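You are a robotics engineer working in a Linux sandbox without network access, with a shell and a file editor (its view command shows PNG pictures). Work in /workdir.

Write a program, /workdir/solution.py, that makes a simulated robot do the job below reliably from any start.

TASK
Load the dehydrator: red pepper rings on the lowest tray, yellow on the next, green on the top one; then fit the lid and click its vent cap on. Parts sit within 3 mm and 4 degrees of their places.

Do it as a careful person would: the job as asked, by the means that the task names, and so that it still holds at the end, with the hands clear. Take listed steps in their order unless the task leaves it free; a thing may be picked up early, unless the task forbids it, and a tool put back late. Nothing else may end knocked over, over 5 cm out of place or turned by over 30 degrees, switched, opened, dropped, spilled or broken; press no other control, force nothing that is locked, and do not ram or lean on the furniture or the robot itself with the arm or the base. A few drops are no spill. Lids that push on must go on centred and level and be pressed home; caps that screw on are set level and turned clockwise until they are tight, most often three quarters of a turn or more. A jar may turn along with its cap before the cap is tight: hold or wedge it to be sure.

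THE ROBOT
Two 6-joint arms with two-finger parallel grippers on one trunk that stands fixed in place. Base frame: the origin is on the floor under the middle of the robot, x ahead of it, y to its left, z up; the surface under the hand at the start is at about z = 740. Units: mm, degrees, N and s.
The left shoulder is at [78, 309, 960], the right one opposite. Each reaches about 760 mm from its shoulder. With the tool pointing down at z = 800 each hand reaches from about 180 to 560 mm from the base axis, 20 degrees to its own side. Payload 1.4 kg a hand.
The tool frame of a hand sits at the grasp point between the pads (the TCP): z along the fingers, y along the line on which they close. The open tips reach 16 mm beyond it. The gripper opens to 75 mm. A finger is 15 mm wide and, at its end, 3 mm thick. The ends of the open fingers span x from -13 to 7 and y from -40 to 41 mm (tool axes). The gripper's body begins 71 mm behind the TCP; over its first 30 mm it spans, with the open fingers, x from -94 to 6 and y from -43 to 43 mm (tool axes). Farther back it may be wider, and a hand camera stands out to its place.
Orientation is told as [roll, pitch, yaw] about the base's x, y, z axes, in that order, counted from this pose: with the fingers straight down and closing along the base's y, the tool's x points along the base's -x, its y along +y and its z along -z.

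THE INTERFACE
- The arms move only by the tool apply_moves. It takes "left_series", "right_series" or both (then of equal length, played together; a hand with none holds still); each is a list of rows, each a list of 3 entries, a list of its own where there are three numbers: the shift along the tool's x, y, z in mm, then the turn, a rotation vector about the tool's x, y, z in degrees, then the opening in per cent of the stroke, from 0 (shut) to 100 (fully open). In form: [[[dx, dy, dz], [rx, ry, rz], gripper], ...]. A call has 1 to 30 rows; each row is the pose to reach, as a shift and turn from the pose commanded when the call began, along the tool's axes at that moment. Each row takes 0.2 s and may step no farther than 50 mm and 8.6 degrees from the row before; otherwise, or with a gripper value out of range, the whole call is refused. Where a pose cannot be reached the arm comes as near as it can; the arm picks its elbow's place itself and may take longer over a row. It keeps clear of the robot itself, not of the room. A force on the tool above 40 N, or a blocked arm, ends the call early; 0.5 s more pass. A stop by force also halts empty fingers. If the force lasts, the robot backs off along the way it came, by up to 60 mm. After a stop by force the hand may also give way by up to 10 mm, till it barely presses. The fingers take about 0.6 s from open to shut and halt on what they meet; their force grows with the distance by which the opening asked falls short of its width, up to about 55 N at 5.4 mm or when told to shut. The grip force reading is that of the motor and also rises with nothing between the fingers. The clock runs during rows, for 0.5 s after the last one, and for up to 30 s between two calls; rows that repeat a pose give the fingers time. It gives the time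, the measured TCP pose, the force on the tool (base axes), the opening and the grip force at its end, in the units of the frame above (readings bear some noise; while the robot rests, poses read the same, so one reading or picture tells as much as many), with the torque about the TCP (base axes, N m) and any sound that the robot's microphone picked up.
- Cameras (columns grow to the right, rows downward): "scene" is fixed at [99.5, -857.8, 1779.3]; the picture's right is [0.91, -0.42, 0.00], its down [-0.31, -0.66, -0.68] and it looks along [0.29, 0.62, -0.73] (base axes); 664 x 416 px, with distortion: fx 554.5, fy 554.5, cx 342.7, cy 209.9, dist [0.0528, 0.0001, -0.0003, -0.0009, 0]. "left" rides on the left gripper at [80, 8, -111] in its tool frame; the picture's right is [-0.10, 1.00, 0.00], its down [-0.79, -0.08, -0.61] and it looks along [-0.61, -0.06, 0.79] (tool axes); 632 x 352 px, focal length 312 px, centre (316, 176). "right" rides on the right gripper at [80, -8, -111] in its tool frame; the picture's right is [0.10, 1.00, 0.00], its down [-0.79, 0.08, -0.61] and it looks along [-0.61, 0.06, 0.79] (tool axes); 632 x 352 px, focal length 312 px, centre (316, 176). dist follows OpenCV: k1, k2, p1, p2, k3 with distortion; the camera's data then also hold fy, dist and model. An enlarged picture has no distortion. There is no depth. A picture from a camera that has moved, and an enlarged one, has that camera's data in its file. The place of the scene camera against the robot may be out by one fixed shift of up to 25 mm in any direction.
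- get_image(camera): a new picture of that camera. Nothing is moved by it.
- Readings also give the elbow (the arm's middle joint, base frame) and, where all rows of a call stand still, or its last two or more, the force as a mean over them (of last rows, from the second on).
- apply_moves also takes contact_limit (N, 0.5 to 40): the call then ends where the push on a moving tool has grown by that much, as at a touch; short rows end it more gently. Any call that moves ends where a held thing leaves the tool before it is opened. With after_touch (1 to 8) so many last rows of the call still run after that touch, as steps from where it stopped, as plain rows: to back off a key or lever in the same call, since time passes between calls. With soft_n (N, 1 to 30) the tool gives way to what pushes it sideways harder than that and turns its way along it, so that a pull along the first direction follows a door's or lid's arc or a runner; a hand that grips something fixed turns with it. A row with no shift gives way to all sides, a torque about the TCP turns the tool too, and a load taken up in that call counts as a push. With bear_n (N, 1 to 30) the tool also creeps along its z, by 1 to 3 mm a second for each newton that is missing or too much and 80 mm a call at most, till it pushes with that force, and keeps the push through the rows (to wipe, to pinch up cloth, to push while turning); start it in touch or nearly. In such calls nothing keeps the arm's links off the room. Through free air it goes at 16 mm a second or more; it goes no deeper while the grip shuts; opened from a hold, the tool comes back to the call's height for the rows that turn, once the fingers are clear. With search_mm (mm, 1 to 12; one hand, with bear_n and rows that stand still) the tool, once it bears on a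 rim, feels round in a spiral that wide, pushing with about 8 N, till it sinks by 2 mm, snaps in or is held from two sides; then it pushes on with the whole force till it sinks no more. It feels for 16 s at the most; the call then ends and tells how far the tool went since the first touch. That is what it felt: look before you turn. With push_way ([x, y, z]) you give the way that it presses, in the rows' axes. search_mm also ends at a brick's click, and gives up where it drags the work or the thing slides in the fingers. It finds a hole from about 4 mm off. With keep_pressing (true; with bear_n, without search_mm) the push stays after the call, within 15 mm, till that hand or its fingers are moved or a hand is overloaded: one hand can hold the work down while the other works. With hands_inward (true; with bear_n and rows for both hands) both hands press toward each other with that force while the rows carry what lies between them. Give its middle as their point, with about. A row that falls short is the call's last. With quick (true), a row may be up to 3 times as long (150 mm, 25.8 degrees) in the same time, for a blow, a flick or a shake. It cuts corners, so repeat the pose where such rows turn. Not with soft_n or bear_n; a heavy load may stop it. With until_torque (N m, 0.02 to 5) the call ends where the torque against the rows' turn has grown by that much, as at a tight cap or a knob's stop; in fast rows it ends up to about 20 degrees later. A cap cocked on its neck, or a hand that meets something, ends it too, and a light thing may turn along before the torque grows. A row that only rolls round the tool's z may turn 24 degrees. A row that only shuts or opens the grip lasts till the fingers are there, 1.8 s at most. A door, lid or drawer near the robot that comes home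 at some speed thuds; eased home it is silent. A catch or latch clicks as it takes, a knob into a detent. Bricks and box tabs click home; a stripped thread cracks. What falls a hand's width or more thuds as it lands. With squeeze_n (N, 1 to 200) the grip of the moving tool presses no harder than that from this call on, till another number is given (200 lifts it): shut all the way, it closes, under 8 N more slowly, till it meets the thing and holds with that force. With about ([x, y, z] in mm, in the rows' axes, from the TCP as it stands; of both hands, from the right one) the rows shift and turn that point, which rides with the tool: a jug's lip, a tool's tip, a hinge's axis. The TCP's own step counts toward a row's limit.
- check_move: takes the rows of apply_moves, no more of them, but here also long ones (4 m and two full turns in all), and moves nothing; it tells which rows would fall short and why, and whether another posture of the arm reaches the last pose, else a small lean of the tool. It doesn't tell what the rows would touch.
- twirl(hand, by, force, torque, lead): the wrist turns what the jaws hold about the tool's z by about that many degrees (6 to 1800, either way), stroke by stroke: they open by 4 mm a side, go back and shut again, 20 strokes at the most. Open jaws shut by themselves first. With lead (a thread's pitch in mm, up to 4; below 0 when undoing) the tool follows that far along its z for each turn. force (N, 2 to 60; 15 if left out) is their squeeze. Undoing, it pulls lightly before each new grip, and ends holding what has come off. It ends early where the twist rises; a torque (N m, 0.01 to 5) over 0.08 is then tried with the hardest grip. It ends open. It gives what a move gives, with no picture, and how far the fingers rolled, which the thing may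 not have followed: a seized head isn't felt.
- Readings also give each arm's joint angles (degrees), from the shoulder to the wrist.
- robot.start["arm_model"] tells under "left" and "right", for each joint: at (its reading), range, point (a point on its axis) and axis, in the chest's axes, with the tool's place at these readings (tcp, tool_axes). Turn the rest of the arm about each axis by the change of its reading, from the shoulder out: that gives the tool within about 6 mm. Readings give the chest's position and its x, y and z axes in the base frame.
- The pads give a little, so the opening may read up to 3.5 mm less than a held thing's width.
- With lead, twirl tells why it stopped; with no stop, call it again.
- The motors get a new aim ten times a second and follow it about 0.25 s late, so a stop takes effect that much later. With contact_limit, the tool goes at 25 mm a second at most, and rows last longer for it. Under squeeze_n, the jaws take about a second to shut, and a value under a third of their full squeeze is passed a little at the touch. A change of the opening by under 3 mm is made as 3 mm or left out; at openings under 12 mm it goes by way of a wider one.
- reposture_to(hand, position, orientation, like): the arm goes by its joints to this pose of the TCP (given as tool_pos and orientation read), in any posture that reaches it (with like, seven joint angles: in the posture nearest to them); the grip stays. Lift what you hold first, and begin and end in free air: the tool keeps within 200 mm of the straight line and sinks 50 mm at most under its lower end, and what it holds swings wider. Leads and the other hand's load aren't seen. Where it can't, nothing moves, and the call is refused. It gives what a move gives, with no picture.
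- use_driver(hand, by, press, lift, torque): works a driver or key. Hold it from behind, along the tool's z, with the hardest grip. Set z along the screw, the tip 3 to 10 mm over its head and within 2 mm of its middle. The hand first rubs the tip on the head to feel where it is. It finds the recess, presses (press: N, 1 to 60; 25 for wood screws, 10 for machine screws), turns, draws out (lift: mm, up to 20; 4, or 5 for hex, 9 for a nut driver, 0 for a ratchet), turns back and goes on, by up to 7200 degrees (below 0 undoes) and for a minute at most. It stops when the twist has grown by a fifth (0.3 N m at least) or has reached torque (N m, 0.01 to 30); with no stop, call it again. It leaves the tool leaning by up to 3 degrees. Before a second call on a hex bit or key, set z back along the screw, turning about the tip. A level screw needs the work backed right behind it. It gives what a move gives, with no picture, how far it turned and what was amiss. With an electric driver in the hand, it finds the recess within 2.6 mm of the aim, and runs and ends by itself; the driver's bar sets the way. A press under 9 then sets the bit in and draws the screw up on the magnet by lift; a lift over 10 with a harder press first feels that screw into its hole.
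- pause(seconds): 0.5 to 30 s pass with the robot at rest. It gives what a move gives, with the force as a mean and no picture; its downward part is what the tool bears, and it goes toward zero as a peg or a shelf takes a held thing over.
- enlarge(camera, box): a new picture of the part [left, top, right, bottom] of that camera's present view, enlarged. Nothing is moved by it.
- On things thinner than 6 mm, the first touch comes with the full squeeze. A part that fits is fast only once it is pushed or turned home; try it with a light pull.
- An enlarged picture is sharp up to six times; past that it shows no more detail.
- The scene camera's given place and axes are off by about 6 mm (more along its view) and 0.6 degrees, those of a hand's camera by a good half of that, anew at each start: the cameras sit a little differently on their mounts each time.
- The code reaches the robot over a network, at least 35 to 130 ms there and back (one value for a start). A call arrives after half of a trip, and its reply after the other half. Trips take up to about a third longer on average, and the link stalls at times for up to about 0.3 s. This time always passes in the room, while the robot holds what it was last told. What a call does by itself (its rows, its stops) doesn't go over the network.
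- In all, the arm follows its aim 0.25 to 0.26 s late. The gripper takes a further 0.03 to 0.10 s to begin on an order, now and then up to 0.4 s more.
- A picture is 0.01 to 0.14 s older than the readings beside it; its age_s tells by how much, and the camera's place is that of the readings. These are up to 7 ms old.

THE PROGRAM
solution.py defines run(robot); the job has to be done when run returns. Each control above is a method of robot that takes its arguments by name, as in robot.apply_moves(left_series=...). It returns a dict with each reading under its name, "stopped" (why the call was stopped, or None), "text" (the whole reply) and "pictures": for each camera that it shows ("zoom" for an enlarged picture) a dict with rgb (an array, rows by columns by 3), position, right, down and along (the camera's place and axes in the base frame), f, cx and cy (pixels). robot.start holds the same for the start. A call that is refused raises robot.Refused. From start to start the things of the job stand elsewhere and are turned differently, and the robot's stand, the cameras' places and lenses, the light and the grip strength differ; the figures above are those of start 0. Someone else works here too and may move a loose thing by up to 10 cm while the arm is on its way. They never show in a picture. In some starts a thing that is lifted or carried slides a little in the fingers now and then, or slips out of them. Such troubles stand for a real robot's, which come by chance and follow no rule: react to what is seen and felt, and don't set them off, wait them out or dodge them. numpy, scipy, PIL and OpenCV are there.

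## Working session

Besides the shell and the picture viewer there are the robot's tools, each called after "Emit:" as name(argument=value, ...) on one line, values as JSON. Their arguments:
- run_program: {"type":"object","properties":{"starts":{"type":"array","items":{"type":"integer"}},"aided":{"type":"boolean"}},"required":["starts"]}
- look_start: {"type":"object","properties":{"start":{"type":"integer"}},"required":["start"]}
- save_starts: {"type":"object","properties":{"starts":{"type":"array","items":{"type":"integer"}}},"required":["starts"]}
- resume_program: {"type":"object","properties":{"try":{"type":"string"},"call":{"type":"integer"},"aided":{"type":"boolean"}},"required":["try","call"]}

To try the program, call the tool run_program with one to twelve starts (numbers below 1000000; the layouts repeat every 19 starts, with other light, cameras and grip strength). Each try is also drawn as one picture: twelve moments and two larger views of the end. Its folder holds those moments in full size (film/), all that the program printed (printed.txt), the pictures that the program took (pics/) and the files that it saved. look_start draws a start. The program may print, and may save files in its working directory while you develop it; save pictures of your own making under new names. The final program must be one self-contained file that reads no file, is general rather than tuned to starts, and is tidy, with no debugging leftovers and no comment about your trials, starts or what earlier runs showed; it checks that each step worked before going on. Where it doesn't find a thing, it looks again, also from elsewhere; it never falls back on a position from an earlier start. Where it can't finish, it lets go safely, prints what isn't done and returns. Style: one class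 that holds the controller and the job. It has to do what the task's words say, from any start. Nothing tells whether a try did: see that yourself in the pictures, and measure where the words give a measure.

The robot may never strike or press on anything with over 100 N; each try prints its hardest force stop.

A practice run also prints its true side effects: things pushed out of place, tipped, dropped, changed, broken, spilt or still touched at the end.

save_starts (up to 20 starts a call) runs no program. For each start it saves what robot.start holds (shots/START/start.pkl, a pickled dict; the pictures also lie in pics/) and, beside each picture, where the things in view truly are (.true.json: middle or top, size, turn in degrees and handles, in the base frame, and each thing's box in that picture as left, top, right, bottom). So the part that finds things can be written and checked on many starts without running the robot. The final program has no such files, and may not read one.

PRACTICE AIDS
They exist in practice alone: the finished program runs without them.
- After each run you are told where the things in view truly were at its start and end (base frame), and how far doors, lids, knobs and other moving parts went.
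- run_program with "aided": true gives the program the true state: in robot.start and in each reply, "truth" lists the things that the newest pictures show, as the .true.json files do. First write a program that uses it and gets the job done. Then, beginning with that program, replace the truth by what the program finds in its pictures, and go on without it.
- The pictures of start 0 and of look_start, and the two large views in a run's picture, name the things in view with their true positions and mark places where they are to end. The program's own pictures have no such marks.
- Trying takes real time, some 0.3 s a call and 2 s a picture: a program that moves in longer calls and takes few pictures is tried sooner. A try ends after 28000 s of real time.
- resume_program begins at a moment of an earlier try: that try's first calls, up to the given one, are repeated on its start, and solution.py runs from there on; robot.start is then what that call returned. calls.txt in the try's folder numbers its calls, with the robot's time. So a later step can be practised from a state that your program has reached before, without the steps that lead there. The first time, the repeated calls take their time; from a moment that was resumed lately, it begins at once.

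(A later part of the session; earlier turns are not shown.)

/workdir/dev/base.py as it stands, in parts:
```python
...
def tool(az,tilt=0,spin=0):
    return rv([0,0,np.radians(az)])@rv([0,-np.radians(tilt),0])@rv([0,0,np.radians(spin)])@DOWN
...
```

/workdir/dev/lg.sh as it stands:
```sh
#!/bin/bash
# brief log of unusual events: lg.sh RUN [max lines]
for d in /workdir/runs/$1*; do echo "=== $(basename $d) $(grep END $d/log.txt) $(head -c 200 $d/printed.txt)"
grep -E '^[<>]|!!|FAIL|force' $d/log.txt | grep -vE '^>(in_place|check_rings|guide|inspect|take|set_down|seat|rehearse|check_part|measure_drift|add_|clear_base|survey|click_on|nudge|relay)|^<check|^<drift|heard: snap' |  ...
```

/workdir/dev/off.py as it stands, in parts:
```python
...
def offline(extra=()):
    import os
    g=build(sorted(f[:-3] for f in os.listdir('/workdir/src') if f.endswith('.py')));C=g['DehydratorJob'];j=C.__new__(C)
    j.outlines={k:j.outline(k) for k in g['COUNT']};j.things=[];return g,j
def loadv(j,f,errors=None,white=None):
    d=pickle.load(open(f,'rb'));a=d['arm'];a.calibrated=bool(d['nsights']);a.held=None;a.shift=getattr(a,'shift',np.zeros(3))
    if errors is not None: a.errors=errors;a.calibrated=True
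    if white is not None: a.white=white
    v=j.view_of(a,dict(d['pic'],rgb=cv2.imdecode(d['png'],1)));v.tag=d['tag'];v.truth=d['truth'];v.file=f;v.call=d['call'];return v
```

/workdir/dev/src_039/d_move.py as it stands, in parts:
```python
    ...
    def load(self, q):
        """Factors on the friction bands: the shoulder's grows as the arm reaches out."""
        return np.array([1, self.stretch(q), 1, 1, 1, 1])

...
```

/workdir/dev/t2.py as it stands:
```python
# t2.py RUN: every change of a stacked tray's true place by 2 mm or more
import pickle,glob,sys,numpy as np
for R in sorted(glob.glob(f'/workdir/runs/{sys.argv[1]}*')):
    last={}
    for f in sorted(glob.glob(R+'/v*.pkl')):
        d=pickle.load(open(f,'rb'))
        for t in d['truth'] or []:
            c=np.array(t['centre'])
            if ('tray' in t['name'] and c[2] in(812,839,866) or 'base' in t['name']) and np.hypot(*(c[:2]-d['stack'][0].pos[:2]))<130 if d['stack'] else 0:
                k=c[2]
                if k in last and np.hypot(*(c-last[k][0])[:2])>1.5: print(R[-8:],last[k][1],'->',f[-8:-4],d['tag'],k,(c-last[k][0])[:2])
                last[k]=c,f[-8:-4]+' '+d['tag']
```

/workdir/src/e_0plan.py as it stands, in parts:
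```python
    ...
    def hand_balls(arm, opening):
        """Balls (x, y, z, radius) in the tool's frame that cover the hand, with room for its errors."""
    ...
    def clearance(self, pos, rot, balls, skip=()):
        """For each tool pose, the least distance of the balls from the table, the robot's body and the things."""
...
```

Emit:
run_program(starts=[39,43,45,46,50,52,53,54,56,41], aided=true)

```text
start 39: the program ran to its end; ended at 1501 s after 793 calls; force stops 0; side effects: none; picture: runs/040_start39/film.png
truly, at the start (base frame, mm): dehydrator base middle [413.0, 318.0, 771.0], turned -90.0 degrees; drying tray middle [283.0, 585.0, 757.0], turned 3.0 degrees; red pepper ring middle [329.0, -63.0, 758.0], turned 12.0 degrees; red pepper ring middle [520.0, -46.0, 748.0], turned 88.0 degrees; red pepper ring middle [514.0, -160.0, 748.0], turned -173.0 degrees; red pepper ring middle [236.0, 106.0, 758.0], turned 55.0 degrees; drying tray middle [323.0, 835.0, 757.0], turned -81.0 degrees; yellow pepper ring middle [349.0, 149.0, 758.0], turned -151.0 degrees; yellow pepper ring middle [331.0, -148.0, 758.0], turned 28.0 degrees; yellow pepper ring middle [241.0, -65.0, 758.0], turned 37.0 degrees; yellow pepper ring middle [419.0, -193.0, 758.0], turned 128.0 degrees; drying tray middle [526.0, 580.0, 757.0], turned 14.0 degrees; green pepper ring middle [456.0, 54.0, 758.0], turned -10.0 degrees; green pepper ring middle [274.0, -234.0, 748.0], turned -56.0 degrees; green pepper ring middle [583.0, 377.0, 748.0], turned -30.0 degrees; green pepper ring middle [328.0, 24.0, 758.0], turned 67.0 degrees
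truly, at the end (base frame, mm): dehydrator base middle [413.0, 318.0, 771.0], turned -90.0 degrees; drying tray middle [414.0, 318.0, 812.0], turned -50.0 degrees; red pepper ring middle [374.0, 280.0, 807.0], turned 90.0 degrees; red pepper ring middle [452.0, 281.0, 807.0], turned 90.0 degrees; red pepper ring middle [452.0, 357.0, 807.0], turned 179.0 degrees; red pepper ring middle [375.0, 357.0, 807.0], turned 90.0 degrees; drying tray middle [414.0, 318.0, 866.0], turned -139.0 degrees; yellow pepper ring middle [375.0, 281.0, 834.0], turned -89.0 degrees; yellow pepper ring middle [452.0, 279.0, 834.0], turned 89.0 degrees; yellow pepper ring middle [376.0, 357.0, 834.0], turned 89.0 degrees; yellow pepper ring middle [452.0, 357.0, 834.0], turned -180.0 degrees; drying tray middle [413.0, 318.0, 839.0], turned -19.0 degrees; green pepper ring middle [453.0, 358.0, 861.0], turned 90.0 degrees; green pepper ring middle [452.0, 279.0, 861.0], turned -1.0 degrees; green pepper ring middle [375.0, 279.0, 861.0], turned -90.0 degrees; green pepper ring middle [375.0, 356.0, 861.0], turned 89.0 degrees

start 43: the program ran to its end; ended at 1722 s after 905 calls; force stops 0; side effects: none; picture: runs/040_start43/film.png
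truly, at the start (base frame, mm): dehydrator base middle [467.0, 219.0, 771.0], turned -93.0 degrees; drying tray middle [334.0, 455.0, 757.0], turned 5.0 degrees; red pepper ring middle [279.0, -282.0, 755.0], turned -66.0 degrees; red pepper ring middle [272.0, -52.0, 758.0], turned 20.0 degrees; red pepper ring middle [470.0, -156.0, 758.0], turned -73.0 degrees; red pepper ring middle [284.0, 46.0, 758.0], turned -119.0 degrees; drying tray middle [358.0, 696.0, 757.0], turned 7.0 degrees; yellow pepper ring middle [408.0, 65.0, 758.0], turned 174.0 degrees; yellow pepper ring middle [575.0, -262.0, 748.0], turned -175.0 degrees; yellow pepper ring middle [267.0, -136.0, 758.0], turned 33.0 degrees; yellow pepper ring middle [360.0, -247.0, 758.0], turned -104.0 degrees; drying tray middle [580.0, 519.0, 757.0], turned 4.0 degrees; green pepper ring middle [638.0, 124.0, 748.0], turned -126.0 degrees; green pepper ring middle [398.0, -340.0, 748.0], turned -98.0 degrees; green pepper ring middle [491.0, 61.0, 756.0], turned 110.0 degrees; green pepper ring middle [462.0, -30.0, 758.0], turned -166.0 degrees
truly, at the end (base frame, mm): dehydrator base middle [467.0, 219.0, 771.0], turned -93.0 degrees; drying tray middle [468.0, 220.0, 812.0], turned -32.0 degrees; red pepper ring middle [505.0, 181.0, 807.0], turned 178.0 degrees; red pepper ring middle [432.0, 260.0, 807.0], turned 87.0 degrees; red pepper ring middle [510.0, 257.0, 807.0], turned -2.0 degrees; red pepper ring middle [427.0, 183.0, 807.0], turned -94.0 degrees; drying tray middle [468.0, 220.0, 839.0], turned -53.0 degrees; yellow pepper ring middle [428.0, 184.0, 834.0], turned -93.0 degrees; yellow pepper ring middle [509.0, 258.0, 834.0], turned -92.0 degrees; yellow pepper ring middle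 [431.0, 260.0, 834.0], turned 86.0 degrees; yellow pepper ring middle [504.0, 180.0, 834.0], turned -93.0 degrees; drying tray middle [468.0, 219.0, 866.0], turned -33.0 degrees; green pepper ring middle [430.0, 259.0, 861.0], turned 178.0 degrees; green pepper ring middle [508.0, 256.0, 861.0], turned 87.0 degrees; green pepper ring middle [427.0, 183.0, 861.0], turned 179.0 degrees; green pepper ring middle [505.0, 178.0, 861.0], turned 178.0 degrees

start 45: the program ran to its end; ended at 1538 s after 816 calls; force stops 0; side effects: none; picture: runs/040_start45/film.png
truly, at the start (base frame, mm): dehydrator base middle [505.0, 263.0, 771.0], turned -89.0 degrees; drying tray middle [289.0, 501.0, 757.0], turned 1.0 degrees; red pepper ring middle [286.0, 164.0, 748.0], turned 140.0 degrees; red pepper ring middle [317.0, 258.0, 748.0], turned -51.0 degrees; red pepper ring middle [411.0, -99.0, 758.0], turned 73.0 degrees; red pepper ring middle [239.0, 72.0, 758.0], turned 53.0 degrees; drying tray middle [305.0, 735.0, 757.0], turned 9.0 degrees; yellow pepper ring middle [326.0, 71.0, 758.0], turned 82.0 degrees; yellow pepper ring middle [252.0, -223.0, 758.0], turned 170.0 degrees; yellow pepper ring middle [238.0, -98.0, 758.0], turned 36.0 degrees; yellow pepper ring middle [443.0, -10.0, 758.0], turned -77.0 degrees; drying tray middle [520.0, 538.0, 757.0], turned 5.0 degrees; green pepper ring middle [580.0, 98.0, 748.0], turned 159.0 degrees; green pepper ring middle [537.0, -260.0, 748.0], turned 138.0 degrees; green pepper ring middle [413.0, 90.0, 758.0], turned 3.0 degrees; green pepper ring middle [328.0, -12.0, 758.0], turned 65.0 degrees
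truly, at the end (base frame, mm): dehydrator base middle [505.0, 263.0, 771.0], turned -89.0 degrees; drying tray middle [506.0, 262.0, 812.0], turned -49.0 degrees; red pepper ring middle [467.0, 222.0, 807.0], turned 180.0 degrees; red pepper ring middle [544.0, 301.0, 807.0], turned 0.0 degrees; red pepper ring middle [545.0, 225.0, 807.0], turned 90.0 degrees; red pepper ring middle [467.0, 300.0, 807.0], turned 90.0 degrees; drying tray middle [505.0, 262.0, 839.0], turned -59.0 degrees; yellow pepper ring middle [466.0, 301.0, 834.0], turned 89.0 degrees; yellow pepper ring middle [544.0, 224.0, 834.0], turned -89.0 degrees; yellow pepper ring middle [544.0, 301.0, 834.0], turned 0.0 degrees; yellow pepper ring middle [468.0, 223.0, 834.0], turned 1.0 degrees; drying tray middle [506.0, 263.0, 866.0], turned -40.0 degrees; green pepper ring middle [543.0, 302.0, 861.0], turned -179.0 degrees; green pepper ring middle [545.0, 224.0, 861.0], turned 2.0 degrees; green pepper ring middle [468.0, 224.0, 861.0], turned 90.0 degrees; green pepper ring middle [467.0, 301.0, 861.0], turned 90.0 degrees

start 46: the program ran to its end; ended at 1744 s after 912 calls; force stops 0; side effects: none; picture: runs/040_start46/film.png
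truly, at the start (base frame, mm): dehydrator base middle [511.0, 286.0, 771.0], turned -91.0 degrees; drying tray middle [393.0, 513.0, 757.0], turned 0.0 degrees; red pepper ring middle [407.0, -89.0, 758.0], turned 11.0 degrees; red pepper ring middle [517.0, -164.0, 758.0], turned -5.0 degrees; red pepper ring middle [531.0, -85.0, 758.0], turned 165.0 degrees; red pepper ring middle [315.0, 80.0, 758.0], turned 55.0 degrees; yellow pepper ring middle [419.0, 83.0, 758.0], turned 129.0 degrees; yellow pepper ring middle [451.0, -288.0, 748.0], turned 27.0 degrees; yellow pepper ring middle [320.0, -90.0, 758.0], turned 37.0 degrees; yellow pepper ring middle [422.0, -170.0, 758.0], turned 148.0 degrees; drying tray middle [666.0, 665.0, 757.0], turned -171.0 degrees; green pepper ring middle [516.0, 77.0, 758.0], turned -62.0 degrees; green pepper ring middle [323.0, -177.0, 758.0], turned 35.0 degrees; green pepper ring middle [696.0, 152.0, 748.0], turned 85.0 degrees; green pepper ring middle [435.0, -8.0, 758.0], turned -100.0 degrees; dehydrator lid middle [707.0, -87.0, 759.0], turned -12.0 degrees
truly, at the end (base frame, mm): dehydrator base middle [511.0, 286.0, 771.0], turned -91.0 degrees; drying tray middle [511.0, 286.0, 812.0], turned -33.0 degrees; red pepper ring middle [549.0, 247.0, 807.0], turned 88.0 degrees; red pepper ring middle [474.0, 327.0, 807.0], turned 90.0 degrees; red pepper ring middle [549.0, 324.0, 807.0], turned 177.0 degrees; red pepper ring middle [472.0, 248.0, 807.0], turned 88.0 degrees; drying tray middle [511.0, 286.0, 839.0], turned -52.0 degrees; yellow pepper ring middle [473.0, 248.0, 834.0], turned 179.0 degrees; yellow pepper ring middle [551.0, 323.0, 834.0], turned -2.0 degrees; yellow pepper ring middle [474.0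, 325.0, 834.0], turned 88.0 degrees; yellow pepper ring middle [548.0, 246.0, 834.0], turned 178.0 degrees; drying tray middle [511.0, 286.0, 866.0], turned 159.0 degrees; green pepper ring middle [474.0, 326.0, 861.0], turned -92.0 degrees; green pepper ring middle [549.0, 246.0, 861.0], turned 89.0 degrees; green pepper ring middle [551.0, 323.0, 861.0], turned -3.0 degrees; green pepper ring middle [472.0, 249.0, 861.0], turned -92.0 degrees

start 50: the program ran to its end; ended at 1590 s after 824 calls; force stops 0; side effects: none; picture: runs/040_start50/film.png
truly, at the start (base frame, mm): dehydrator base middle [463.0, 268.0, 771.0], turned -90.0 degrees; drying tray middle [329.0, 498.0, 757.0], turned 0.0 degrees; red pepper ring middle [389.0, -110.0, 758.0], turned 149.0 degrees; red pepper ring middle [282.0, -29.0, 758.0], turned 26.0 degrees; red pepper ring middle [489.0, -115.0, 758.0], turned 172.0 degrees; red pepper ring middle [279.0, 57.0, 758.0], turned 56.0 degrees; drying tray middle [352.0, 735.0, 757.0], turned 5.0 degrees; yellow pepper ring middle [377.0, 102.0, 758.0], turned 91.0 degrees; yellow pepper ring middle [376.0, -196.0, 758.0], turned 28.0 degrees; yellow pepper ring middle [285.0, -113.0, 758.0], turned 38.0 degrees; yellow pepper ring middle [490.0, -227.0, 758.0], turned -79.0 degrees; drying tray middle [565.0, 499.0, 757.0], turned 4.0 degrees; green pepper ring middle [633.0, 176.0, 748.0], turned -84.0 degrees; green pepper ring middle [344.0, -268.0, 753.0], turned 151.0 degrees; green pepper ring middle [502.0, 105.0, 755.0], turned 54.0 degrees; green pepper ring middle [371.0, -23.0, 758.0], turned 67.0 degrees
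truly, at the end (base frame, mm): dehydrator base middle [463.0, 268.0, 771.0], turned -90.0 degrees; drying tray middle [463.0, 268.0, 812.0], turned -41.0 degrees; red pepper ring middle [502.0, 307.0, 807.0], turned 179.0 degrees; red pepper ring middle [424.0, 307.0, 807.0], turned 89.0 degrees; red pepper ring middle [501.0, 228.0, 807.0], turned -180.0 degrees; red pepper ring middle [423.0, 230.0, 807.0], turned 90.0 degrees; drying tray middle [462.0, 269.0, 839.0], turned -50.0 degrees; yellow pepper ring middle [424.0, 308.0, 834.0], turned 88.0 degrees; yellow pepper ring middle [501.0, 307.0, 834.0], turned 90.0 degrees; yellow pepper ring middle [423.0, 230.0, 834.0], turned 90.0 degrees; yellow pepper ring middle [502.0, 230.0, 834.0], turned -90.0 degrees; drying tray middle [462.0, 269.0, 866.0], turned -20.0 degrees; green pepper ring middle [502.0, 306.0, 861.0], turned -90.0 degrees; green pepper ring middle [502.0, 229.0, 861.0], turned -179.0 degrees; green pepper ring middle [424.0, 230.0, 861.0], turned -178.0 degrees; green pepper ring middle [425.0, 307.0, 861.0], turned 87.0 degrees

start 52: the program ran to its end; ended at 1621 s after 829 calls; force stops 0; side effects: none; picture: runs/040_start52/film.png
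truly, at the start (base frame, mm): dehydrator base middle [419.0, 291.0, 771.0], turned -90.0 degrees; drying tray middle [293.0, 513.0, 757.0], turned 0.0 degrees; red pepper ring middle [336.0, 0.0, 758.0], turned -179.0 degrees; red pepper ring middle [237.0, 24.0, 758.0], turned 21.0 degrees; red pepper ring middle [538.0, 120.0, 748.0], turned 123.0 degrees; red pepper ring middle [240.0, 111.0, 758.0], turned 51.0 degrees; drying tray middle [308.0, 746.0, 757.0], turned 7.0 degrees; yellow pepper ring middle [316.0, -137.0, 758.0], turned -116.0 degrees; yellow pepper ring middle [456.0, -256.0, 748.0], turned -95.0 degrees; yellow pepper ring middle [233.0, -59.0, 758.0], turned 33.0 degrees; yellow pepper ring middle [400.0, -93.0, 758.0], turned 20.0 degrees; drying tray middle [547.0, 633.0, 757.0], turned 179.0 degrees; green pepper ring middle [408.0, 17.0, 758.0], turned 10.0 degrees; green pepper ring middle [230.0, -210.0, 754.0], turned 90.0 degrees; green pepper ring middle [442.0, 119.0, 758.0], turned -53.0 degrees; green pepper ring middle [586.0, -238.0, 748.0], turned -159.0 degrees
truly, at the end (base frame, mm): dehydrator base middle [419.0, 291.0, 771.0], turned -90.0 degrees; drying tray middle [420.0, 291.0, 812.0], turned -41.0 degrees; red pepper ring middle [381.0, 329.0, 807.0], turned 179.0 degrees; red pepper ring middle [381.0, 253.0, 807.0], turned 91.0 degrees; red pepper ring middle [458.0, 252.0, 807.0], turned 90.0 degrees; red pepper ring middle [458.0, 329.0, 807.0], turned -1.0 degrees; drying tray middle [420.0, 291.0, 839.0], turned -48.0 degrees; yellow pepper ring middle [458.0, 252.0, 834.0], turned -89.0 degrees; yellow pepper ring middle [380.0, 253.0, 834.0], turned 1.0 degrees; yellow pepper ring middle [380.0,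 329.0, 834.0], turned 2.0 degrees; yellow pepper ring middle [458.0, 330.0, 834.0], turned 91.0 degrees; drying tray middle [419.0, 291.0, 866.0], turned 150.0 degrees; green pepper ring middle [381.0, 329.0, 861.0], turned 0.0 degrees; green pepper ring middle [459.0, 252.0, 861.0], turned 91.0 degrees; green pepper ring middle [380.0, 252.0, 861.0], turned -1.0 degrees; green pepper ring middle [458.0, 330.0, 861.0], turned 0.0 degrees

start 53: the program ran to its end; ended at 1597 s after 839 calls; force stops 0; side effects: none; picture: runs/040_start53/film.png
truly, at the start (base frame, mm): dehydrator base middle [414.0, 324.0, 771.0], turned -90.0 degrees; drying tray middle [285.0, 568.0, 757.0], turned -9.0 degrees; red pepper ring middle [367.0, -232.0, 748.0], turned 178.0 degrees; red pepper ring middle [332.0, 45.0, 758.0], turned 115.0 degrees; red pepper ring middle [445.0, -55.0, 758.0], turned -173.0 degrees; red pepper ring middle [239.0, 122.0, 758.0], turned 53.0 degrees; drying tray middle [317.0, 805.0, 757.0], turned -180.0 degrees; yellow pepper ring middle [410.0, 170.0, 758.0], turned -9.0 degrees; yellow pepper ring middle [390.0, -143.0, 758.0], turned -173.0 degrees; yellow pepper ring middle [326.0, -48.0, 758.0], turned -74.0 degrees; yellow pepper ring middle [521.0, -201.0, 748.0], turned -81.0 degrees; drying tray middle [579.0, 671.0, 757.0], turned 9.0 degrees; green pepper ring middle [435.0, 32.0, 758.0], turned 42.0 degrees; green pepper ring middle [256.0, -240.0, 748.0], turned -90.0 degrees; green pepper ring middle [294.0, -129.0, 758.0], turned 85.0 degrees; dehydrator lid middle [627.0, -26.0, 759.0], turned -10.0 degrees
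truly, at the end (base frame, mm): dehydrator base middle [414.0, 324.0, 771.0], turned -90.0 degrees; drying tray middle [415.0, 324.0, 812.0], turned -60.0 degrees; red pepper ring middle [453.0, 285.0, 807.0], turned -90.0 degrees; red pepper ring middle [375.0, 285.0, 807.0], turned 179.0 degrees; red pepper ring middle [453.0, 363.0, 807.0], turned -91.0 degrees; red pepper ring middle [376.0, 363.0, 807.0], turned 89.0 degrees; drying tray middle [415.0, 324.0, 839.0], turned 120.0 degrees; yellow pepper ring middle [377.0, 363.0, 834.0], turned 0.0 degrees; yellow pepper ring middle [453.0, 362.0, 834.0], turned -90.0 degrees; yellow pepper ring middle [376.0, 286.0, 834.0], turned 1.0 degrees; yellow pepper ring middle [453.0, 285.0, 834.0], turned -90.0 degrees; drying tray middle [414.0, 324.0, 866.0], turned -31.0 degrees; green pepper ring middle [376.0, 286.0, 861.0], turned 90.0 degrees; green pepper ring middle [452.0, 284.0, 861.0], turned -1.0 degrees; green pepper ring middle [376.0, 362.0, 861.0], turned 88.0 degrees; green pepper ring middle [453.0, 363.0, 861.0], turned -180.0 degrees

start 54: the program ran to its end; ended at 2210 s after 1126 calls; force stops 0; side effects: none; picture: runs/040_start54/film.png
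truly, at the start (base frame, mm): dehydrator base middle [480.0, 260.0, 771.0], turned -89.0 degrees; drying tray middle [321.0, 511.0, 757.0], turned -4.0 degrees; red pepper ring middle [375.0, -100.0, 758.0], turned 10.0 degrees; red pepper ring middle [289.0, -14.0, 758.0], turned 23.0 degrees; red pepper ring middle [461.0, -99.0, 758.0], turned 73.0 degrees; red pepper ring middle [289.0, 72.0, 758.0], turned 53.0 degrees; drying tray middle [363.0, 739.0, 757.0], turned 2.0 degrees; yellow pepper ring middle [593.0, 82.0, 748.0], turned 94.0 degrees; yellow pepper ring middle [375.0, -185.0, 758.0], turned 26.0 degrees; yellow pepper ring middle [292.0, -284.0, 748.0], turned -179.0 degrees; yellow pepper ring middle [451.0, -291.0, 748.0], turned -89.0 degrees; drying tray middle [563.0, 556.0, 757.0], turned -4.0 degrees; green pepper ring middle [275.0, 224.0, 748.0], turned -12.0 degrees; green pepper ring middle [288.0, -185.0, 758.0], turned 33.0 degrees; green pepper ring middle [503.0, 96.0, 758.0], turned 167.0 degrees; green pepper ring middle [378.0, -12.0, 758.0], turned 65.0 degrees
truly, at the end (base frame, mm): dehydrator base middle [561.0, 281.0, 771.0], turned -90.0 degrees; drying tray middle [562.0, 281.0, 812.0], turned -40.0 degrees; red pepper ring middle [601.0, 319.0, 807.0], turned 91.0 degrees; red pepper ring middle [522.0, 242.0, 807.0], turned 90.0 degrees; red pepper ring middle [523.0, 320.0, 807.0], turned 90.0 degrees; drying tray middle [563.0, 280.0, 839.0], turned -51.0 degrees; yellow pepper ring middle [603.0, 318.0, 834.0], turned 89.0 degrees; yellow pepper ring middle [601.0, 241.0, 834.0], turned 89.0 degrees; yellow pepper ring middle [525.0, 243.0, 834.0], turned -91.0 degrees; yellow pepper ring middle [526.0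, 321.0, 834.0], turned -1.0 degrees; drying tray middle [565.0, 280.0, 866.0], turned -32.0 degrees; green pepper ring middle [601.0, 241.0, 861.0], turned 88.0 degrees; green pepper ring middle [603.0, 317.0, 861.0], turned 88.0 degrees; green pepper ring middle [527.0, 320.0, 861.0], turned 180.0 degrees; green pepper ring middle [525.0, 242.0, 861.0], turned 179.0 degrees; dehydrator lid middle [566.0, 280.0, 895.0], turned -152.0 degrees
Stopped: the vent cap could not be fitted. Not done: click the vent cap on.

start 56: the program ran to its end; ended at 1703 s after 901 calls; force stops 0; side effects: none; picture: runs/040_start56/film.png
truly, at the start (base frame, mm): dehydrator base middle [440.0, 274.0, 771.0], turned -91.0 degrees; drying tray middle [334.0, 538.0, 757.0], turned 1.0 degrees; red pepper ring middle [375.0, -76.0, 758.0], turned 12.0 degrees; red pepper ring middle [285.0, 6.0, 758.0], turned 25.0 degrees; red pepper ring middle [500.0, -35.0, 758.0], turned 142.0 degrees; red pepper ring middle [281.0, 92.0, 758.0], turned 56.0 degrees; drying tray middle [453.0, 787.0, 757.0], turned -80.0 degrees; yellow pepper ring middle [368.0, 95.0, 758.0], turned 84.0 degrees; yellow pepper ring middle [511.0, -217.0, 754.0], turned 26.0 degrees; yellow pepper ring middle [287.0, -78.0, 758.0], turned 38.0 degrees; yellow pepper ring middle [429.0, -261.0, 748.0], turned 3.0 degrees; drying tray middle [571.0, 517.0, 757.0], turned 11.0 degrees; green pepper ring middle [585.0, 105.0, 748.0], turned -179.0 degrees; green pepper ring middle [315.0, -266.0, 748.0], turned -4.0 degrees; green pepper ring middle [509.0, 50.0, 757.0], turned -137.0 degrees; green pepper ring middle [373.0, 11.0, 758.0], turned 67.0 degrees
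truly, at the end (base frame, mm): dehydrator base middle [440.0, 274.0, 771.0], turned -91.0 degrees; drying tray middle [440.0, 274.0, 812.0], turned -41.0 degrees; red pepper ring middle [402.0, 236.0, 807.0], turned 91.0 degrees; red pepper ring middle [402.0, 314.0, 807.0], turned 91.0 degrees; red pepper ring middle [480.0, 314.0, 807.0], turned 179.0 degrees; red pepper ring middle [479.0, 235.0, 807.0], turned 90.0 degrees; drying tray middle [440.0, 275.0, 866.0], turned -130.0 degrees; yellow pepper ring middle [480.0, 235.0, 834.0], turned 89.0 degrees; yellow pepper ring middle [479.0, 314.0, 834.0], turned -89.0 degrees; yellow pepper ring middle [401.0, 313.0, 834.0], turned 89.0 degrees; yellow pepper ring middle [401.0, 236.0, 834.0], turned 89.0 degrees; drying tray middle [440.0, 274.0, 839.0], turned -10.0 degrees; green pepper ring middle [480.0, 314.0, 861.0], turned 180.0 degrees; green pepper ring middle [402.0, 236.0, 861.0], turned 90.0 degrees; green pepper ring middle [479.0, 235.0, 861.0], turned -180.0 degrees; green pepper ring middle [401.0, 313.0, 861.0], turned 88.0 degrees

start 41: the program ran to its end; ended at 1612 s after 862 calls; force stops 0; side effects: none; picture: runs/040_start41/film.png
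truly, at the start (base frame, mm): dehydrator base middle [463.0, 318.0, 771.0], turned -90.0 degrees; drying tray middle [333.0, 542.0, 757.0], turned 2.0 degrees; red pepper ring middle [375.0, -50.0, 758.0], turned 10.0 degrees; red pepper ring middle [334.0, 32.0, 758.0], turned -80.0 degrees; red pepper ring middle [278.0, -242.0, 748.0], turned -157.0 degrees; red pepper ring middle [341.0, 121.0, 758.0], turned -136.0 degrees; drying tray middle [327.0, 813.0, 757.0], turned 87.0 degrees; yellow pepper ring middle [640.0, 239.0, 748.0], turned -147.0 degrees; yellow pepper ring middle [414.0, -199.0, 755.0], turned -148.0 degrees; yellow pepper ring middle [288.0, -48.0, 758.0], turned 36.0 degrees; yellow pepper ring middle [494.0, -150.0, 758.0], turned -175.0 degrees; drying tray middle [576.0, 608.0, 757.0], turned 12.0 degrees; green pepper ring middle [498.0, 31.0, 758.0], turned -98.0 degrees; green pepper ring middle [666.0, -178.0, 748.0], turned 41.0 degrees; green pepper ring middle [518.0, 154.0, 755.0], turned -107.0 degrees; green pepper ring middle [420.0, 150.0, 758.0], turned 99.0 degrees
truly, at the end (base frame, mm): dehydrator base middle [408.0, 337.0, 771.0], turned -89.0 degrees; drying tray middle [407.0, 338.0, 812.0], turned -40.0 degrees; red pepper ring middle [368.0, 299.0, 807.0], turned 91.0 degrees; red pepper ring middle [446.0, 377.0, 807.0], turned 1.0 degrees; red pepper ring middle [445.0, 299.0, 807.0], turned -89.0 degrees; red pepper ring middle [368.0, 376.0, 807.0], turned -90.0 degrees; drying tray middle [407.0, 338.0, 839.0], turned 31.0 degrees; yellow pepper ring middle [445.0, 300.0, 834.0], turned -179.0 degrees; yellow pepper ring middle [445.0, 378.0, 834.0], turned 1.0 degrees; yellow pepper ring middle [368.0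, 298.0, 834.0], turned 89.0 degrees; yellow pepper ring middle [369.0, 376.0, 834.0], turned -90.0 degrees; drying tray middle [407.0, 338.0, 866.0], turned -10.0 degrees; green pepper ring middle [445.0, 378.0, 861.0], turned 1.0 degrees; green pepper ring middle [370.0, 299.0, 861.0], turned 91.0 degrees; green pepper ring middle [446.0, 301.0, 861.0], turned -179.0 degrees; green pepper ring middle [369.0, 376.0, 861.0], turned 89.0 degrees
```

```bash
cd /workdir/dev; python3 ev.py 040; python3 t2.py 040; ./lg.sh 040 12
```

```text
040_start39 tray[3] 1.0/1 red[4] 1.9/1 yellow[4] 2.1/1 green[4] 1.6/1
040_start41 tray[3] 1.4/1 red[4] 2.6/1 yellow[4] 2.8/2 green[4] 2.7/2
040_start43 tray[3] 1.4/1 red[4] 3.1/1 yellow[4] 2.6/1 green[4] 1.2/2
040_start45 tray[3] 1.4/1 red[4] 2.0/1 yellow[4] 1.8/2 green[4] 1.6/1 lid[1] 0.0/0
040_start46 tray[3] 0.0/2 red[4] 1.9/2 yellow[4] 1.6/1 green[4] 1.3/2
040_start50 tray[3] 1.4/1 red[4] 1.4/1 yellow[4] 1.4/2 green[4] 0.9/3
040_start52 tray[3] 1.0/2 red[4] 1.3/1 yellow[4] 0.9/2 green[4] 1.3/1
040_start53 tray[3] 1.0/1 red[4] 0.9/1 yellow[4] 1.9/1 green[4] 1.4/2
040_start54 tray[4] 4.1/2 red[4] 1.4/1 yellow[4] 4.1/1 green[4] 4.9/2
040_start56 tray[3] 1.0/1 red[4] 1.8/2 yellow[4] 1.9/2 green[4] 1.8/1
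_start41 v038 inspect -> v039 rehearse 771.0 [-55.  19.]
_start43 v238 nudge -> v239 measure_drift 866.0 [ 0. -3.]
_start54 v039 rehearse -> v040 rehearse 771.0 [79. 21.]
_start54 v381 take -> v382 take 812.0 [2. 0.]
_start54 v381 take -> v382 take 839.0 [ 2. -1.]
_start54 v381 take -> v382 take 866.0 [ 2. -1.]
=== 040_start39 END 793 1500.5 101.290234418 
=== 040_start41 END 862 1612.2 103.414156267 
   refit v39 base [478.  312.3 801.8] yaw 180.0 lean 0.0 d [-3.8  2.2  0.4] m 0.21 s 0.75 FAIL | true [408. 337. 802.] -89.0 0
   refit v39 base [478.  312.3 801.8] yaw 180.0 lean 0.0 d [-7.8 -7.  -0.2] m 0.19 s 0.74 FAIL | true [408. 337. 802.] -89.0 0
   refit v40 base [478.  312.3 801.8] yaw 180.0 lean 0.0 d [-4.1  1.  -0. ] m 0.21 s 0.75 FAIL | true [408. 337. 802.] -89.0 0
   refit v40 base [478.  312.3 801.8] yaw 180.0 lean 0.0 d [-8.2 -7.7 -0.5] m 0.20 s 0.74 FAIL | true [408. 337. 802.] -89.0 0
<rehearse FAILED
   refit v41 base [478.  312.3 801.8] yaw 180.0 lean 0.0 d [ 2.4 -6.2 -0.1] m 0.19 s 0.88 FAIL | true [408. 337. 802.] -89.0 0
   refit v41 base [478.  312.3 801.8] yaw 180.0 lean 0.0 d [ 2.4 -6.2 -0.1] m 0.19 s 0.88 FAIL | true [408. 337. 802.] -89.0 0
=== 040_start43 END 905 1721.5 138.276660204 
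<set_down FAILED
>set_aside 631 left
<set_down FAILED
<set_down FAILED
<set_down FAILED
<set_down FAILED
<set_down FAILED
<set_down FAILED
<set_down FAILED
=== 040_start45 END 816 1538.3 129.908981362 
=== 040_start46 END 912 1744.2 119.463364518 
   refit v134 tray [416.  741.  777.3] yaw 0.0 lean 0.9 d [-0.3  0.1  0.2] m 0.22 s 0.73 FAIL | true [377. 776. 774.] 9.0 0
   refit v134 tray [416.  741.  777.3] yaw 0.0 lean 0.9 d [0.6 8.4 1.2] m 0.19 s 0.76 FAIL | true [377. 776. 774.] 9.0 0
<take FAILED
=== 040_start50 END 824 1589.8 132.39620535 
   refit v166 yellow [427.9 223.6 877.3] yaw 88.7 lean 23.5 d [-0.3 -0.1  0.5] m 0.37 s 0.80 FAIL | true [420. 230. 878.] 89.0 1
   refit v255 green [501.3  97.1 758.1] yaw -38.4 lean 15.5 d [-4.7  0.7  0. ] m 0.32 s 1.00 FAIL | true [502. 105. 763.] 54.0 16
=== 040_start52 END 829 1621.1 103.157937888 
=== 040_start53 END 839 1597.3 102.894469628 
   refit v132 tray [420.8 331.5 893.4] yaw -59.3 lean 0.5 d [-0.6  6.8  0.5] m 0.24 s 0.73 FAIL | true [413. 324. 889.] 117.0 1
>set_aside 352 left
<set_down FAILED
<set_down FAILED
<set_down FAILED
<set_down FAILED
<set_down FAILED
<set_down FAILED
<set_down FAILED
<set_down FAILED
<set_down FAILED
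<set_down FAILED
=== 040_start54 END 1126 2210.5 139.8537222 Stopped: the vent cap could not be fitted. Not done: click the vent cap on.
   refit v40 base [495.2 255.8 801.8] yaw -179.0 lean 0.0 d [ 3.2  4.9 -0.3] m 0.14 s 0.73 FAIL | true [559. 281. 802.] -90.0 0
   refit v40 base [495.2 255.8 801.8] yaw -179.0 lean 0.0 d [-8.2  6.3 -0.1] m 0.14 s 0.70 FAIL | true [559. 281. 802.] -90.0 0
<rehearse FAILED
   refit v41 base [495.2 255.8 801.8] yaw -179.0 lean 0.0 d [-1.2  6.1 -0.5] m 0.16 s 0.86 FAIL | true [559. 281. 802.] -90.0 0
   refit v41 base [495.2 255.8 801.8] yaw -179.0 lean 0.0 d [ 8.7 -0.7 -0.3] m 0.18 s 0.88 FAIL | true [559. 281. 802.] -90.0 0
<in_place FAILED
   refit v153 red [609.9 241.3 815.9] yaw -1.2 lean 0.0 d [-0.4 -0.3  0. ] m 0.22 s 0.93 FAIL | true [599. 243. 815.] 89.0 0
<in_place FAILED
>set_aside 887 left
<take FAILED
>set_aside 913 left
<take FAILED
=== 040_start56 END 901 1703.1 137.610856955 
   refit v60 red [400.5 313.  854.1] yaw 89.9 lean 30.1 d [ 0.4 -1.4  0.2] m 0.34 s 0.75 FAIL | true [401. 313. 857.] 89.0 1
<in_place FAILED
```

```bash
cd /workdir; grep -nE '^[<>]|CHECK|!!' runs/040_start54/log.txt | grep -vE '>(in_place|check_rings|guide|inspect|set_down)|<check' | cut -c1-130 | tail -120
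```

```text
319:>seat 411 left tray [575.5 277.5 856.5] yaw -49.5 lean 0.0
323:>check_part 421 tray
325:>measure_drift 423
328:<drift tray [-0.62 -0.84] [0. 0.]
329:CHECKPOINT 3_add_part call 429 time 802.5
330:>add_rings 429 yellow
335:>take 433 left yellow [ 388.5 -192.9  770. ] yaw 25.4 lean 0.9 cost 6.1 tilt 30
362:>take 469 left yellow [607.9  77.8 755.5] yaw 4.3 lean 0.3 cost 7.4 tilt 30
389:>relay 498 yellow [ 304.8 -294.9  759.4] yaw 2.0 lean 1.6
391:>take 501 right yellow [ 289.3 -286.9  755.2] yaw 0.2 lean 0.9 cost 0.7 tilt 5
401:>take 518 left yellow [331.2 -95.3 767.2] yaw 34.3 lean 1.4 cost 3.6 tilt 10
429:>relay 548 yellow [ 447.  -296.8  755.3] yaw 1.3 lean 0.4
431:>take 551 right yellow [ 448.4 -300.6  754.1] yaw 0.2 lean 0.7 cost 1.2 tilt 0
441:>take 569 left yellow [315.2 -66.6 767.8] yaw 34.4 lean 1.6 cost 3.7 tilt 5
483:>measure_drift 613
486:<drift tray [-0.65  0.37] [0. 1.]
487:CHECKPOINT 3_add_rings call 619 time 1150.5
488:>add_part 619 tray
489:>check_part 619 tray
491:>clear_base 621
492:CHECKPOINT 3_clear_base call 621 time 1153.0
494:>rehearse 623 cost 3.2 tilt 25
497:>take 628 left tray [576.6 554.8 774.4] yaw 0.0 lean 0.5 cost 3.2 tilt 25
504:>seat 638 left tray [574.6 278.7 883.2] yaw -29.5 lean 0.0
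508:>check_part 648 tray
510:>measure_drift 650
513:<drift tray [0.85 0.89] [1. 1.]
514:CHECKPOINT 4_add_part call 656 time 1225.3
515:>add_rings 656 green
520:>take 660 left green [519.7  91.5 766. ] yaw -12.7 lean 0.7 cost 3.8 tilt 10
551:>take 695 left green [392.6 -18.5 766.2] yaw -24.5 lean 1.0 cost 4.4 tilt 10
583:>take 729 left green [ 302.7 -193.4  768.7] yaw 33.0 lean 1.8 cost 5.4 tilt 25
612:>take 761 left green [291.2 218.  754.1] yaw -11.6 lean 0.3 cost 9.0 tilt 25
650:>measure_drift 805
653:<drift tray [0.95 1.59] [1. 1.]
654:CHECKPOINT 4_add_rings call 811 time 1481.3
655:>add_part 811 lid
656:>check_part 811 lid
658:>clear_base 813
659:CHECKPOINT 4_clear_base call 813 time 1484.0
660:>relay 813 lid [ 721.5 -126.2  775.7] yaw 0.0 lean 0.3
662:>take 816 right lid [ 719.9 -129.4  774.6] yaw 0.0 lean 0.6 cost 8.8 tilt 50
670:>rehearse 834 cost 1.9 tilt 20
673:>take 839 left lid [375.   -7.6 787.3] yaw -0.0 lean 0.9 cost 1.9 tilt 20
680:>seat 849 left lid [575.3 278.4 914.1] yaw 40.5 lean 0.0
684:>check_part 856 lid
686:>measure_drift 858
689:<drift lid [-0.32  0.64] None
690:CHECKPOINT 5_add_part call 864 time 1604.7
691:>add_part 864 cap
692:>check_part 864 cap
694:>clear_base 866
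695:CHECKPOINT 5_clear_base call 866 time 1607.8
697:>rehearse 868 cost 3.0 tilt 15
700:>take 874 left cap [315.3 293.6 758.1] yaw 21.0 lean 0.2 cost 3.0 tilt 15
705:>set_aside 887 left
707:<take FAILED
708:>check_part 890 cap
710:>clear_base 892
711:CHECKPOINT 5_clear_base call 892 time 1668.6
713:>rehearse 894 cost 3.0 tilt 15
716:>take 900 left cap [315.5 293.9 757.9] yaw 20.9 lean 0.5 cost 3.0 tilt 15
721:>set_aside 913 left
723:<take FAILED
724:>check_part 916 cap
726:>clear_base 918
727:CHECKPOINT 5_clear_base call 918 time 1728.5
729:>rehearse 920 cost 3.1 tilt 15
732:>take 926 left cap [315.1 292.8 758.3] yaw 21.0 lean 1.0 cost 3.1 tilt 15
737:>set_aside 939 left
739:<take FAILED
740:>check_part 942 cap
742:>clear_base 944
743:CHECKPOINT 5_clear_base call 944 time 1789.1
745:>rehearse 946 cost 3.1 tilt 15
748:>take 952 left cap [315.6 293.6 757.7] yaw 21.0 lean 0.3 cost 3.1 tilt 15
753:>set_aside 965 left
755:<take FAILED
756:>check_part 968 cap
758:>clear_base 970
759:CHECKPOINT 5_clear_base call 970 time 1849.1
761:>rehearse 972 cost 3.1 tilt 15
764:>take 978 left cap [315.2 293.7 757.9] yaw 20.9 lean 0.6 cost 3.1 tilt 15
769:>set_aside 991 left
771:<take FAILED
772:>check_part 994 cap
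774:>clear_base 996
775:CHECKPOINT 5_clear_base call 996 time 1909.0
777:>rehearse 998 cost 3.2 tilt 15
780:>take 1004 left cap [315.  294.1 758. ] yaw 20.7 lean 0.1 cost 3.2 tilt 15
785:>set_aside 1017 left
787:<take FAILED
788:>check_part 1020 cap
790:>clear_base 1022
791:CHECKPOINT 5_clear_base call 1022 time 1969.0
793:>rehearse 1024 cost 3.2 tilt 15
796:>take 1030 left cap [315.3 293.5 757.8] yaw 20.7 lean 0.3 cost 3.2 tilt 15
801:>set_aside 1043 left
803:<take FAILED
804:>check_part 1046 cap
806:>clear_base 1048
807:CHECKPOINT 5_clear_base call 1048 time 2028.7
809:>rehearse 1050 cost 3.1 tilt 15
812:>take 1056 left cap [315.2 293.9 757.8] yaw 20.9 lean 0.2 cost 3.1 tilt 15
817:>set_aside 1069 left
819:<take FAILED
820:>check_part 1072 cap
822:>clear_base 1074
823:CHECKPOINT 5_clear_base call 1074 time 2088.6
825:>rehearse 1076 cost 3.1 tilt 15
828:>take 1082 left cap [315.1 293.9 758.1] yaw 21.0 lean 0.1 cost 3.1 tilt 15
833:>set_aside 1095 left
835:<take FAILED
836:>check_part 1098 cap
838:>clear_base 1100
839:CHECKPOINT 5_clear_base call 1100 time 2148.7
841:>rehearse 1102 cost 3.2 tilt 15
844:>take 1108 left cap [314.9 293.8 758. ] yaw 20.9 lean 0.1 cost 3.2 tilt 15
849:>set_aside 1121 left
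851:<take FAILED
```

```bash
cd /workdir; sed -n 680,724p runs/040_start54/log.txt | cut -c1-170; echo; sed -n 470,490p runs/040_start43/log.txt | cut -c1-170;  grep -n "nudge" runs/040_start43/log.txt
```

```text
>seat 849 left lid [575.3 278.4 914.1] yaw 40.5 lean 0.0
   settle 2 moves [-0.4 -0.1 -0.7] [ 0.1  0.2 -0.3]
   refit v372 lid [574.6 278.3 915.1] yaw 40.2 lean 0.2 d [ 0.1 -0.  -0.1] m 0.75 s 0.62  
   grip 855 46.2 -> 46.2 0.0
>check_part 856 lid
   refit v373 lid [573.8 278.1 913.9] yaw 40.2 lean 0.7 d [-0.8 -0.1 -1.1] m 0.84 s 0.90  
>measure_drift 858
   refit v374 lid [572.9 278.3 913.6] yaw 40.2 lean 0.9 d [-0.9  0.2 -0.5] m 0.77 s 0.80  
   refit v375 lid [573.1 279.4 913.6] yaw 40.2 lean 0.9 d [-0.7  1.2 -0.4] m 0.79 s 0.80  
<drift lid [-0.32  0.64] None
CHECKPOINT 5_add_part call 864 time 1604.7
>add_part 864 cap
>check_part 864 cap
   refit v376 lid [573.6 278.  913.9] yaw 40.2 lean 0.9 d [-0.2 -0.1 -0.2] m 0.84 s 0.82  
>clear_base 866
CHECKPOINT 5_clear_base call 866 time 1607.8
>inspect 866 left cap [316.2 292.1 756.4] yaw 21.3 lean 1.1
>rehearse 868 cost 3.0 tilt 15
   refit v378 lid [572.3 276.8 914.4] yaw 40.2 lean 0.5 d [-1.3 -1.2  0.5] m 0.94 s 0.77  
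   refit v379 lid [573.  278.3 914.8] yaw 40.2 lean 0.2 d [0.6 1.5 0.4] m 0.90 s 0.74  
>take 874 left cap [315.3 293.6 758.1] yaw 21.0 lean 0.2 cost 3.0 tilt 15
   refit v380 cap [315.2 293.3 757.3] yaw 20.6 lean 0.7 d [-0.1 -0.3 -0.7] m 0.96 s 1.00  
   refit v381 cap [315.3 293.8 757.2] yaw 21.2 lean 0.5 d [ 0.2  0.5 -0.2] m 0.98 s 1.00  
   settle 4 moves [13.2 -0.6 19.5] [-0.2 -3.1 -0.2]
   grip 885 0 -> 0.0 24.2
>set_aside 887 left
   grip 888 75.0 -> 75.0 0.1
<take FAILED
>check_part 890 cap
   refit v384 lid [579.  277.8 914.6] yaw 40.2 lean 1.0 d [ 6.  -0.5 -0.2] m 0.59 s 0.85  
>clear_base 892
CHECKPOINT 5_clear_base call 892 time 1668.6
>inspect 892 left cap [314.6 294.1 756.3] yaw 21.4 lean 0.8
>rehearse 894 cost 3.0 tilt 15
   refit v386 lid [578.2 275.  913.9] yaw 40.2 lean 0.3 d [-0.7 -2.8 -0.7] m 0.97 s 0.76  
   refit v387 lid [578.9 277.4 914.3] yaw 40.2 lean 0.2 d [0.7 2.5 0.4] m 0.95 s 0.73  
>take 900 left cap [315.5 293.9 757.9] yaw 20.9 lean 0.5 cost 3.0 tilt 15
   refit v388 cap [315.2 293.6 757.7] yaw 20.8 lean 0.8 d [-0.3 -0.4 -0.2] m 0.96 s 1.00  
   refit v389 cap [316.1 294.5 756.7] yaw 21.1 lean 0.5 d [ 0.9  0.9 -1. ] m 0.97 s 1.00  
   settle 4 moves [ 0.5 -0.9 21.7] [ 0.  -0.7 -0.1]
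   grip 911 0 -> 0.0 30.2
>set_aside 913 left
   grip 914 75.0 -> 74.8 0.1
<take FAILED
>check_part 916 cap

   refit v258 green [474.8 -24.  768.2] yaw 13.9 lean 0.8 d [1.6 1.8 0.1] m 0.85 s 1.00  | true [462. -30. 766.] -166.0 0
   settle 0 moves [-0.2  0.3 -0.8] [ 0.1  0.2 -0. ]
   grip 599 0 -> 54.8 4.0
   refit v259 green [476.6 -23.5 809.8] yaw 13.9 lean 1.0 d [0.3 0.6 0.3] m 0.82 s 0.82  | true [465. -29. 809.] -166.0 1
   refit v260 green [512.5 189.4 907.7] yaw -1.4 lean 0.8 d [0.  0.1 0. ] m 0.76 s 0.82  | true [503. 181. 908.] 178.0 1
>guide 603 left green [513.  187.6 868.5] yaw -2.0 lean 0.0 
   refit v261 tray [476.6 227.3 882.5] yaw -32.8 lean 0.2 d [ 1.  -0.3 -0.1] m 0.89 s 0.39  | true [468. 219. 883.] -33.0 0
   refit v262 green [511.8 189.9 908.5] yaw -1.6 lean 0.7 d [-0.7  0.6  0.7] m 0.67 s 0.77  | true [503. 181. 908.] 178.0 1
   refit v263 tray [476.6 227.5 883.4] yaw -32.3 lean 0.2 d [0.  0.2 0.9] m 0.87 s 0.40  | true [468. 219. 883.] -33.0 0
   refit v264 green [515.2 187.5 882.3] yaw -2.1 lean 0.4 d [ 0.1 -0.1 -0.1] m 0.64 s 0.77  | true [506. 178. 881.] 178.0 0
   refit v265 tray [477.  227.7 883.2] yaw -32.4 lean 0.2 d [ 0.4  0.2 -0.2] m 0.86 s 0.40  | true [468. 219. 883.] -33.0 0
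   refit v266 green [514.7 187.6 873.8] yaw -1.9 lean 0.1 d [-0.1  0.2  0.2] m 0.66 s 0.77  | true [505. 178. 873.] 178.0 0
   settle 0 moves [ 0.2 -0.   1.7] [ 0.1 -0.1  0.1]
   grip 612 66.8 -> 66.8 0.0
>check_rings 613 green
   refit v267 tray [476.4 227.  882.6] yaw -32.8 lean 0.0 d [-0.6 -0.7 -0.6] m 0.92 s 0.67  | true [468. 219. 883.] -33.0 0
   refit v267 green [438.6 267.  868.5] yaw -1.7 lean 0.2 d [ 0.  0. -0.] m 0.79 s 1.00  | true [431. 259. 869.] 178.0 0
   refit v267 green [510.2 188.2 873.2] yaw -2.3 lean 0.2 d [-3.9  1.2 -0. ] m 0.58 s 1.00  | true [505. 178. 869.] 178.0 0
>in_place 615 green [510.2 188.2 873.2] yaw -2.3 lean 0.2 green [513.9 187.  868.5] yaw 178.0 lean 0.0
   refit v268 tray [476.5 229.  882.8] yaw -32.7 lean 0.2 d [0.1 2.  0.2] m 0.91 s 0.41  | true [468. 219. 883.] -33.0 0
   refit v269 green [514.2 188.4 868.7] yaw -1.5 lean 0.0 d [ 3.9 -1.8  0. ] m 0.63 s 1.00  | true [505. 178. 869.] 178.0 0
421:>nudge 541 left 
642:>nudge 793 left 
```

```bash
cd /workdir/dev; cat > s9.py <<'E'
from off import *
g,j=offline();globals().update(g)
R='/workdir/runs/040_start54/'
for k in (380,381,382,388,389,390):
    d=pickle.load(open(R+'v%03d.pkl'%k,'rb'));j.things=d['things'];j.stack=d['stack'];j.base=j.stack[0];j.board=d['board'];j.card_foot=720
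    v=loadv(j,R+'v%03d.pkl'%k);balls=j.hand_balls(v.arm,62)
    c=[j.clearance(v.tcp[None],v.tool[None],bb[None],[t for t in j.things if not t.placed])[0] for bb in balls[:6]]
    print(k,v.call,v.tcp,np.degrees(v.q),v.tool[:,2],np.round(c,1))
E
python3 s9.py; sed -n 876,888p ../runs/040_start54/calls.txt; ls ../runs/040_start54/film; grep -n "force" ../runs/040_start54/log.txt | head
```

```text
876 1633.0 s apply_moves
877 1633.0 s get_image
878 1636.0 s apply_moves
879 1636.1 s get_image
880 1638.9 s apply_moves
881 1641.4 s apply_moves
882 1644.0 s apply_moves
883 1646.5 s apply_moves
884 1649.1 s apply_moves
885 1653.1 s apply_moves
886 1657.8 s apply_moves
887 1657.9 s get_image
888 1659.7 s apply_moves
00_0s.png
01_61s.png
02_119s.png
03_205s.png
04_327s.png
05_504s.png
06_776s.png
07_1016s.png
08_1257s.png
09_1469s.png
10_1814s.png
11_2210s.pngTraceback (most recent call last):
  File "/workdir/dev/s9.py", line 7, in <module>
    c=[j.clearance(v.tcp[None],v.tool[None],bb[None],[t for t in j.things if not t.placed])[0] for bb in balls[:6]]
       ~~~~~~~~~~~^^^^^^^^^^^^^^^^^^^^^^^^^^^^^^^^^^^^^^^^^^^^^^^^^^^^^^^^^^^^^^^^^^^^^^^^^
  File "core", line 743, in clearance
AttributeError: 'DehydratorJob' object has no attribute 'left'. Did you mean: 'refit'?
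```

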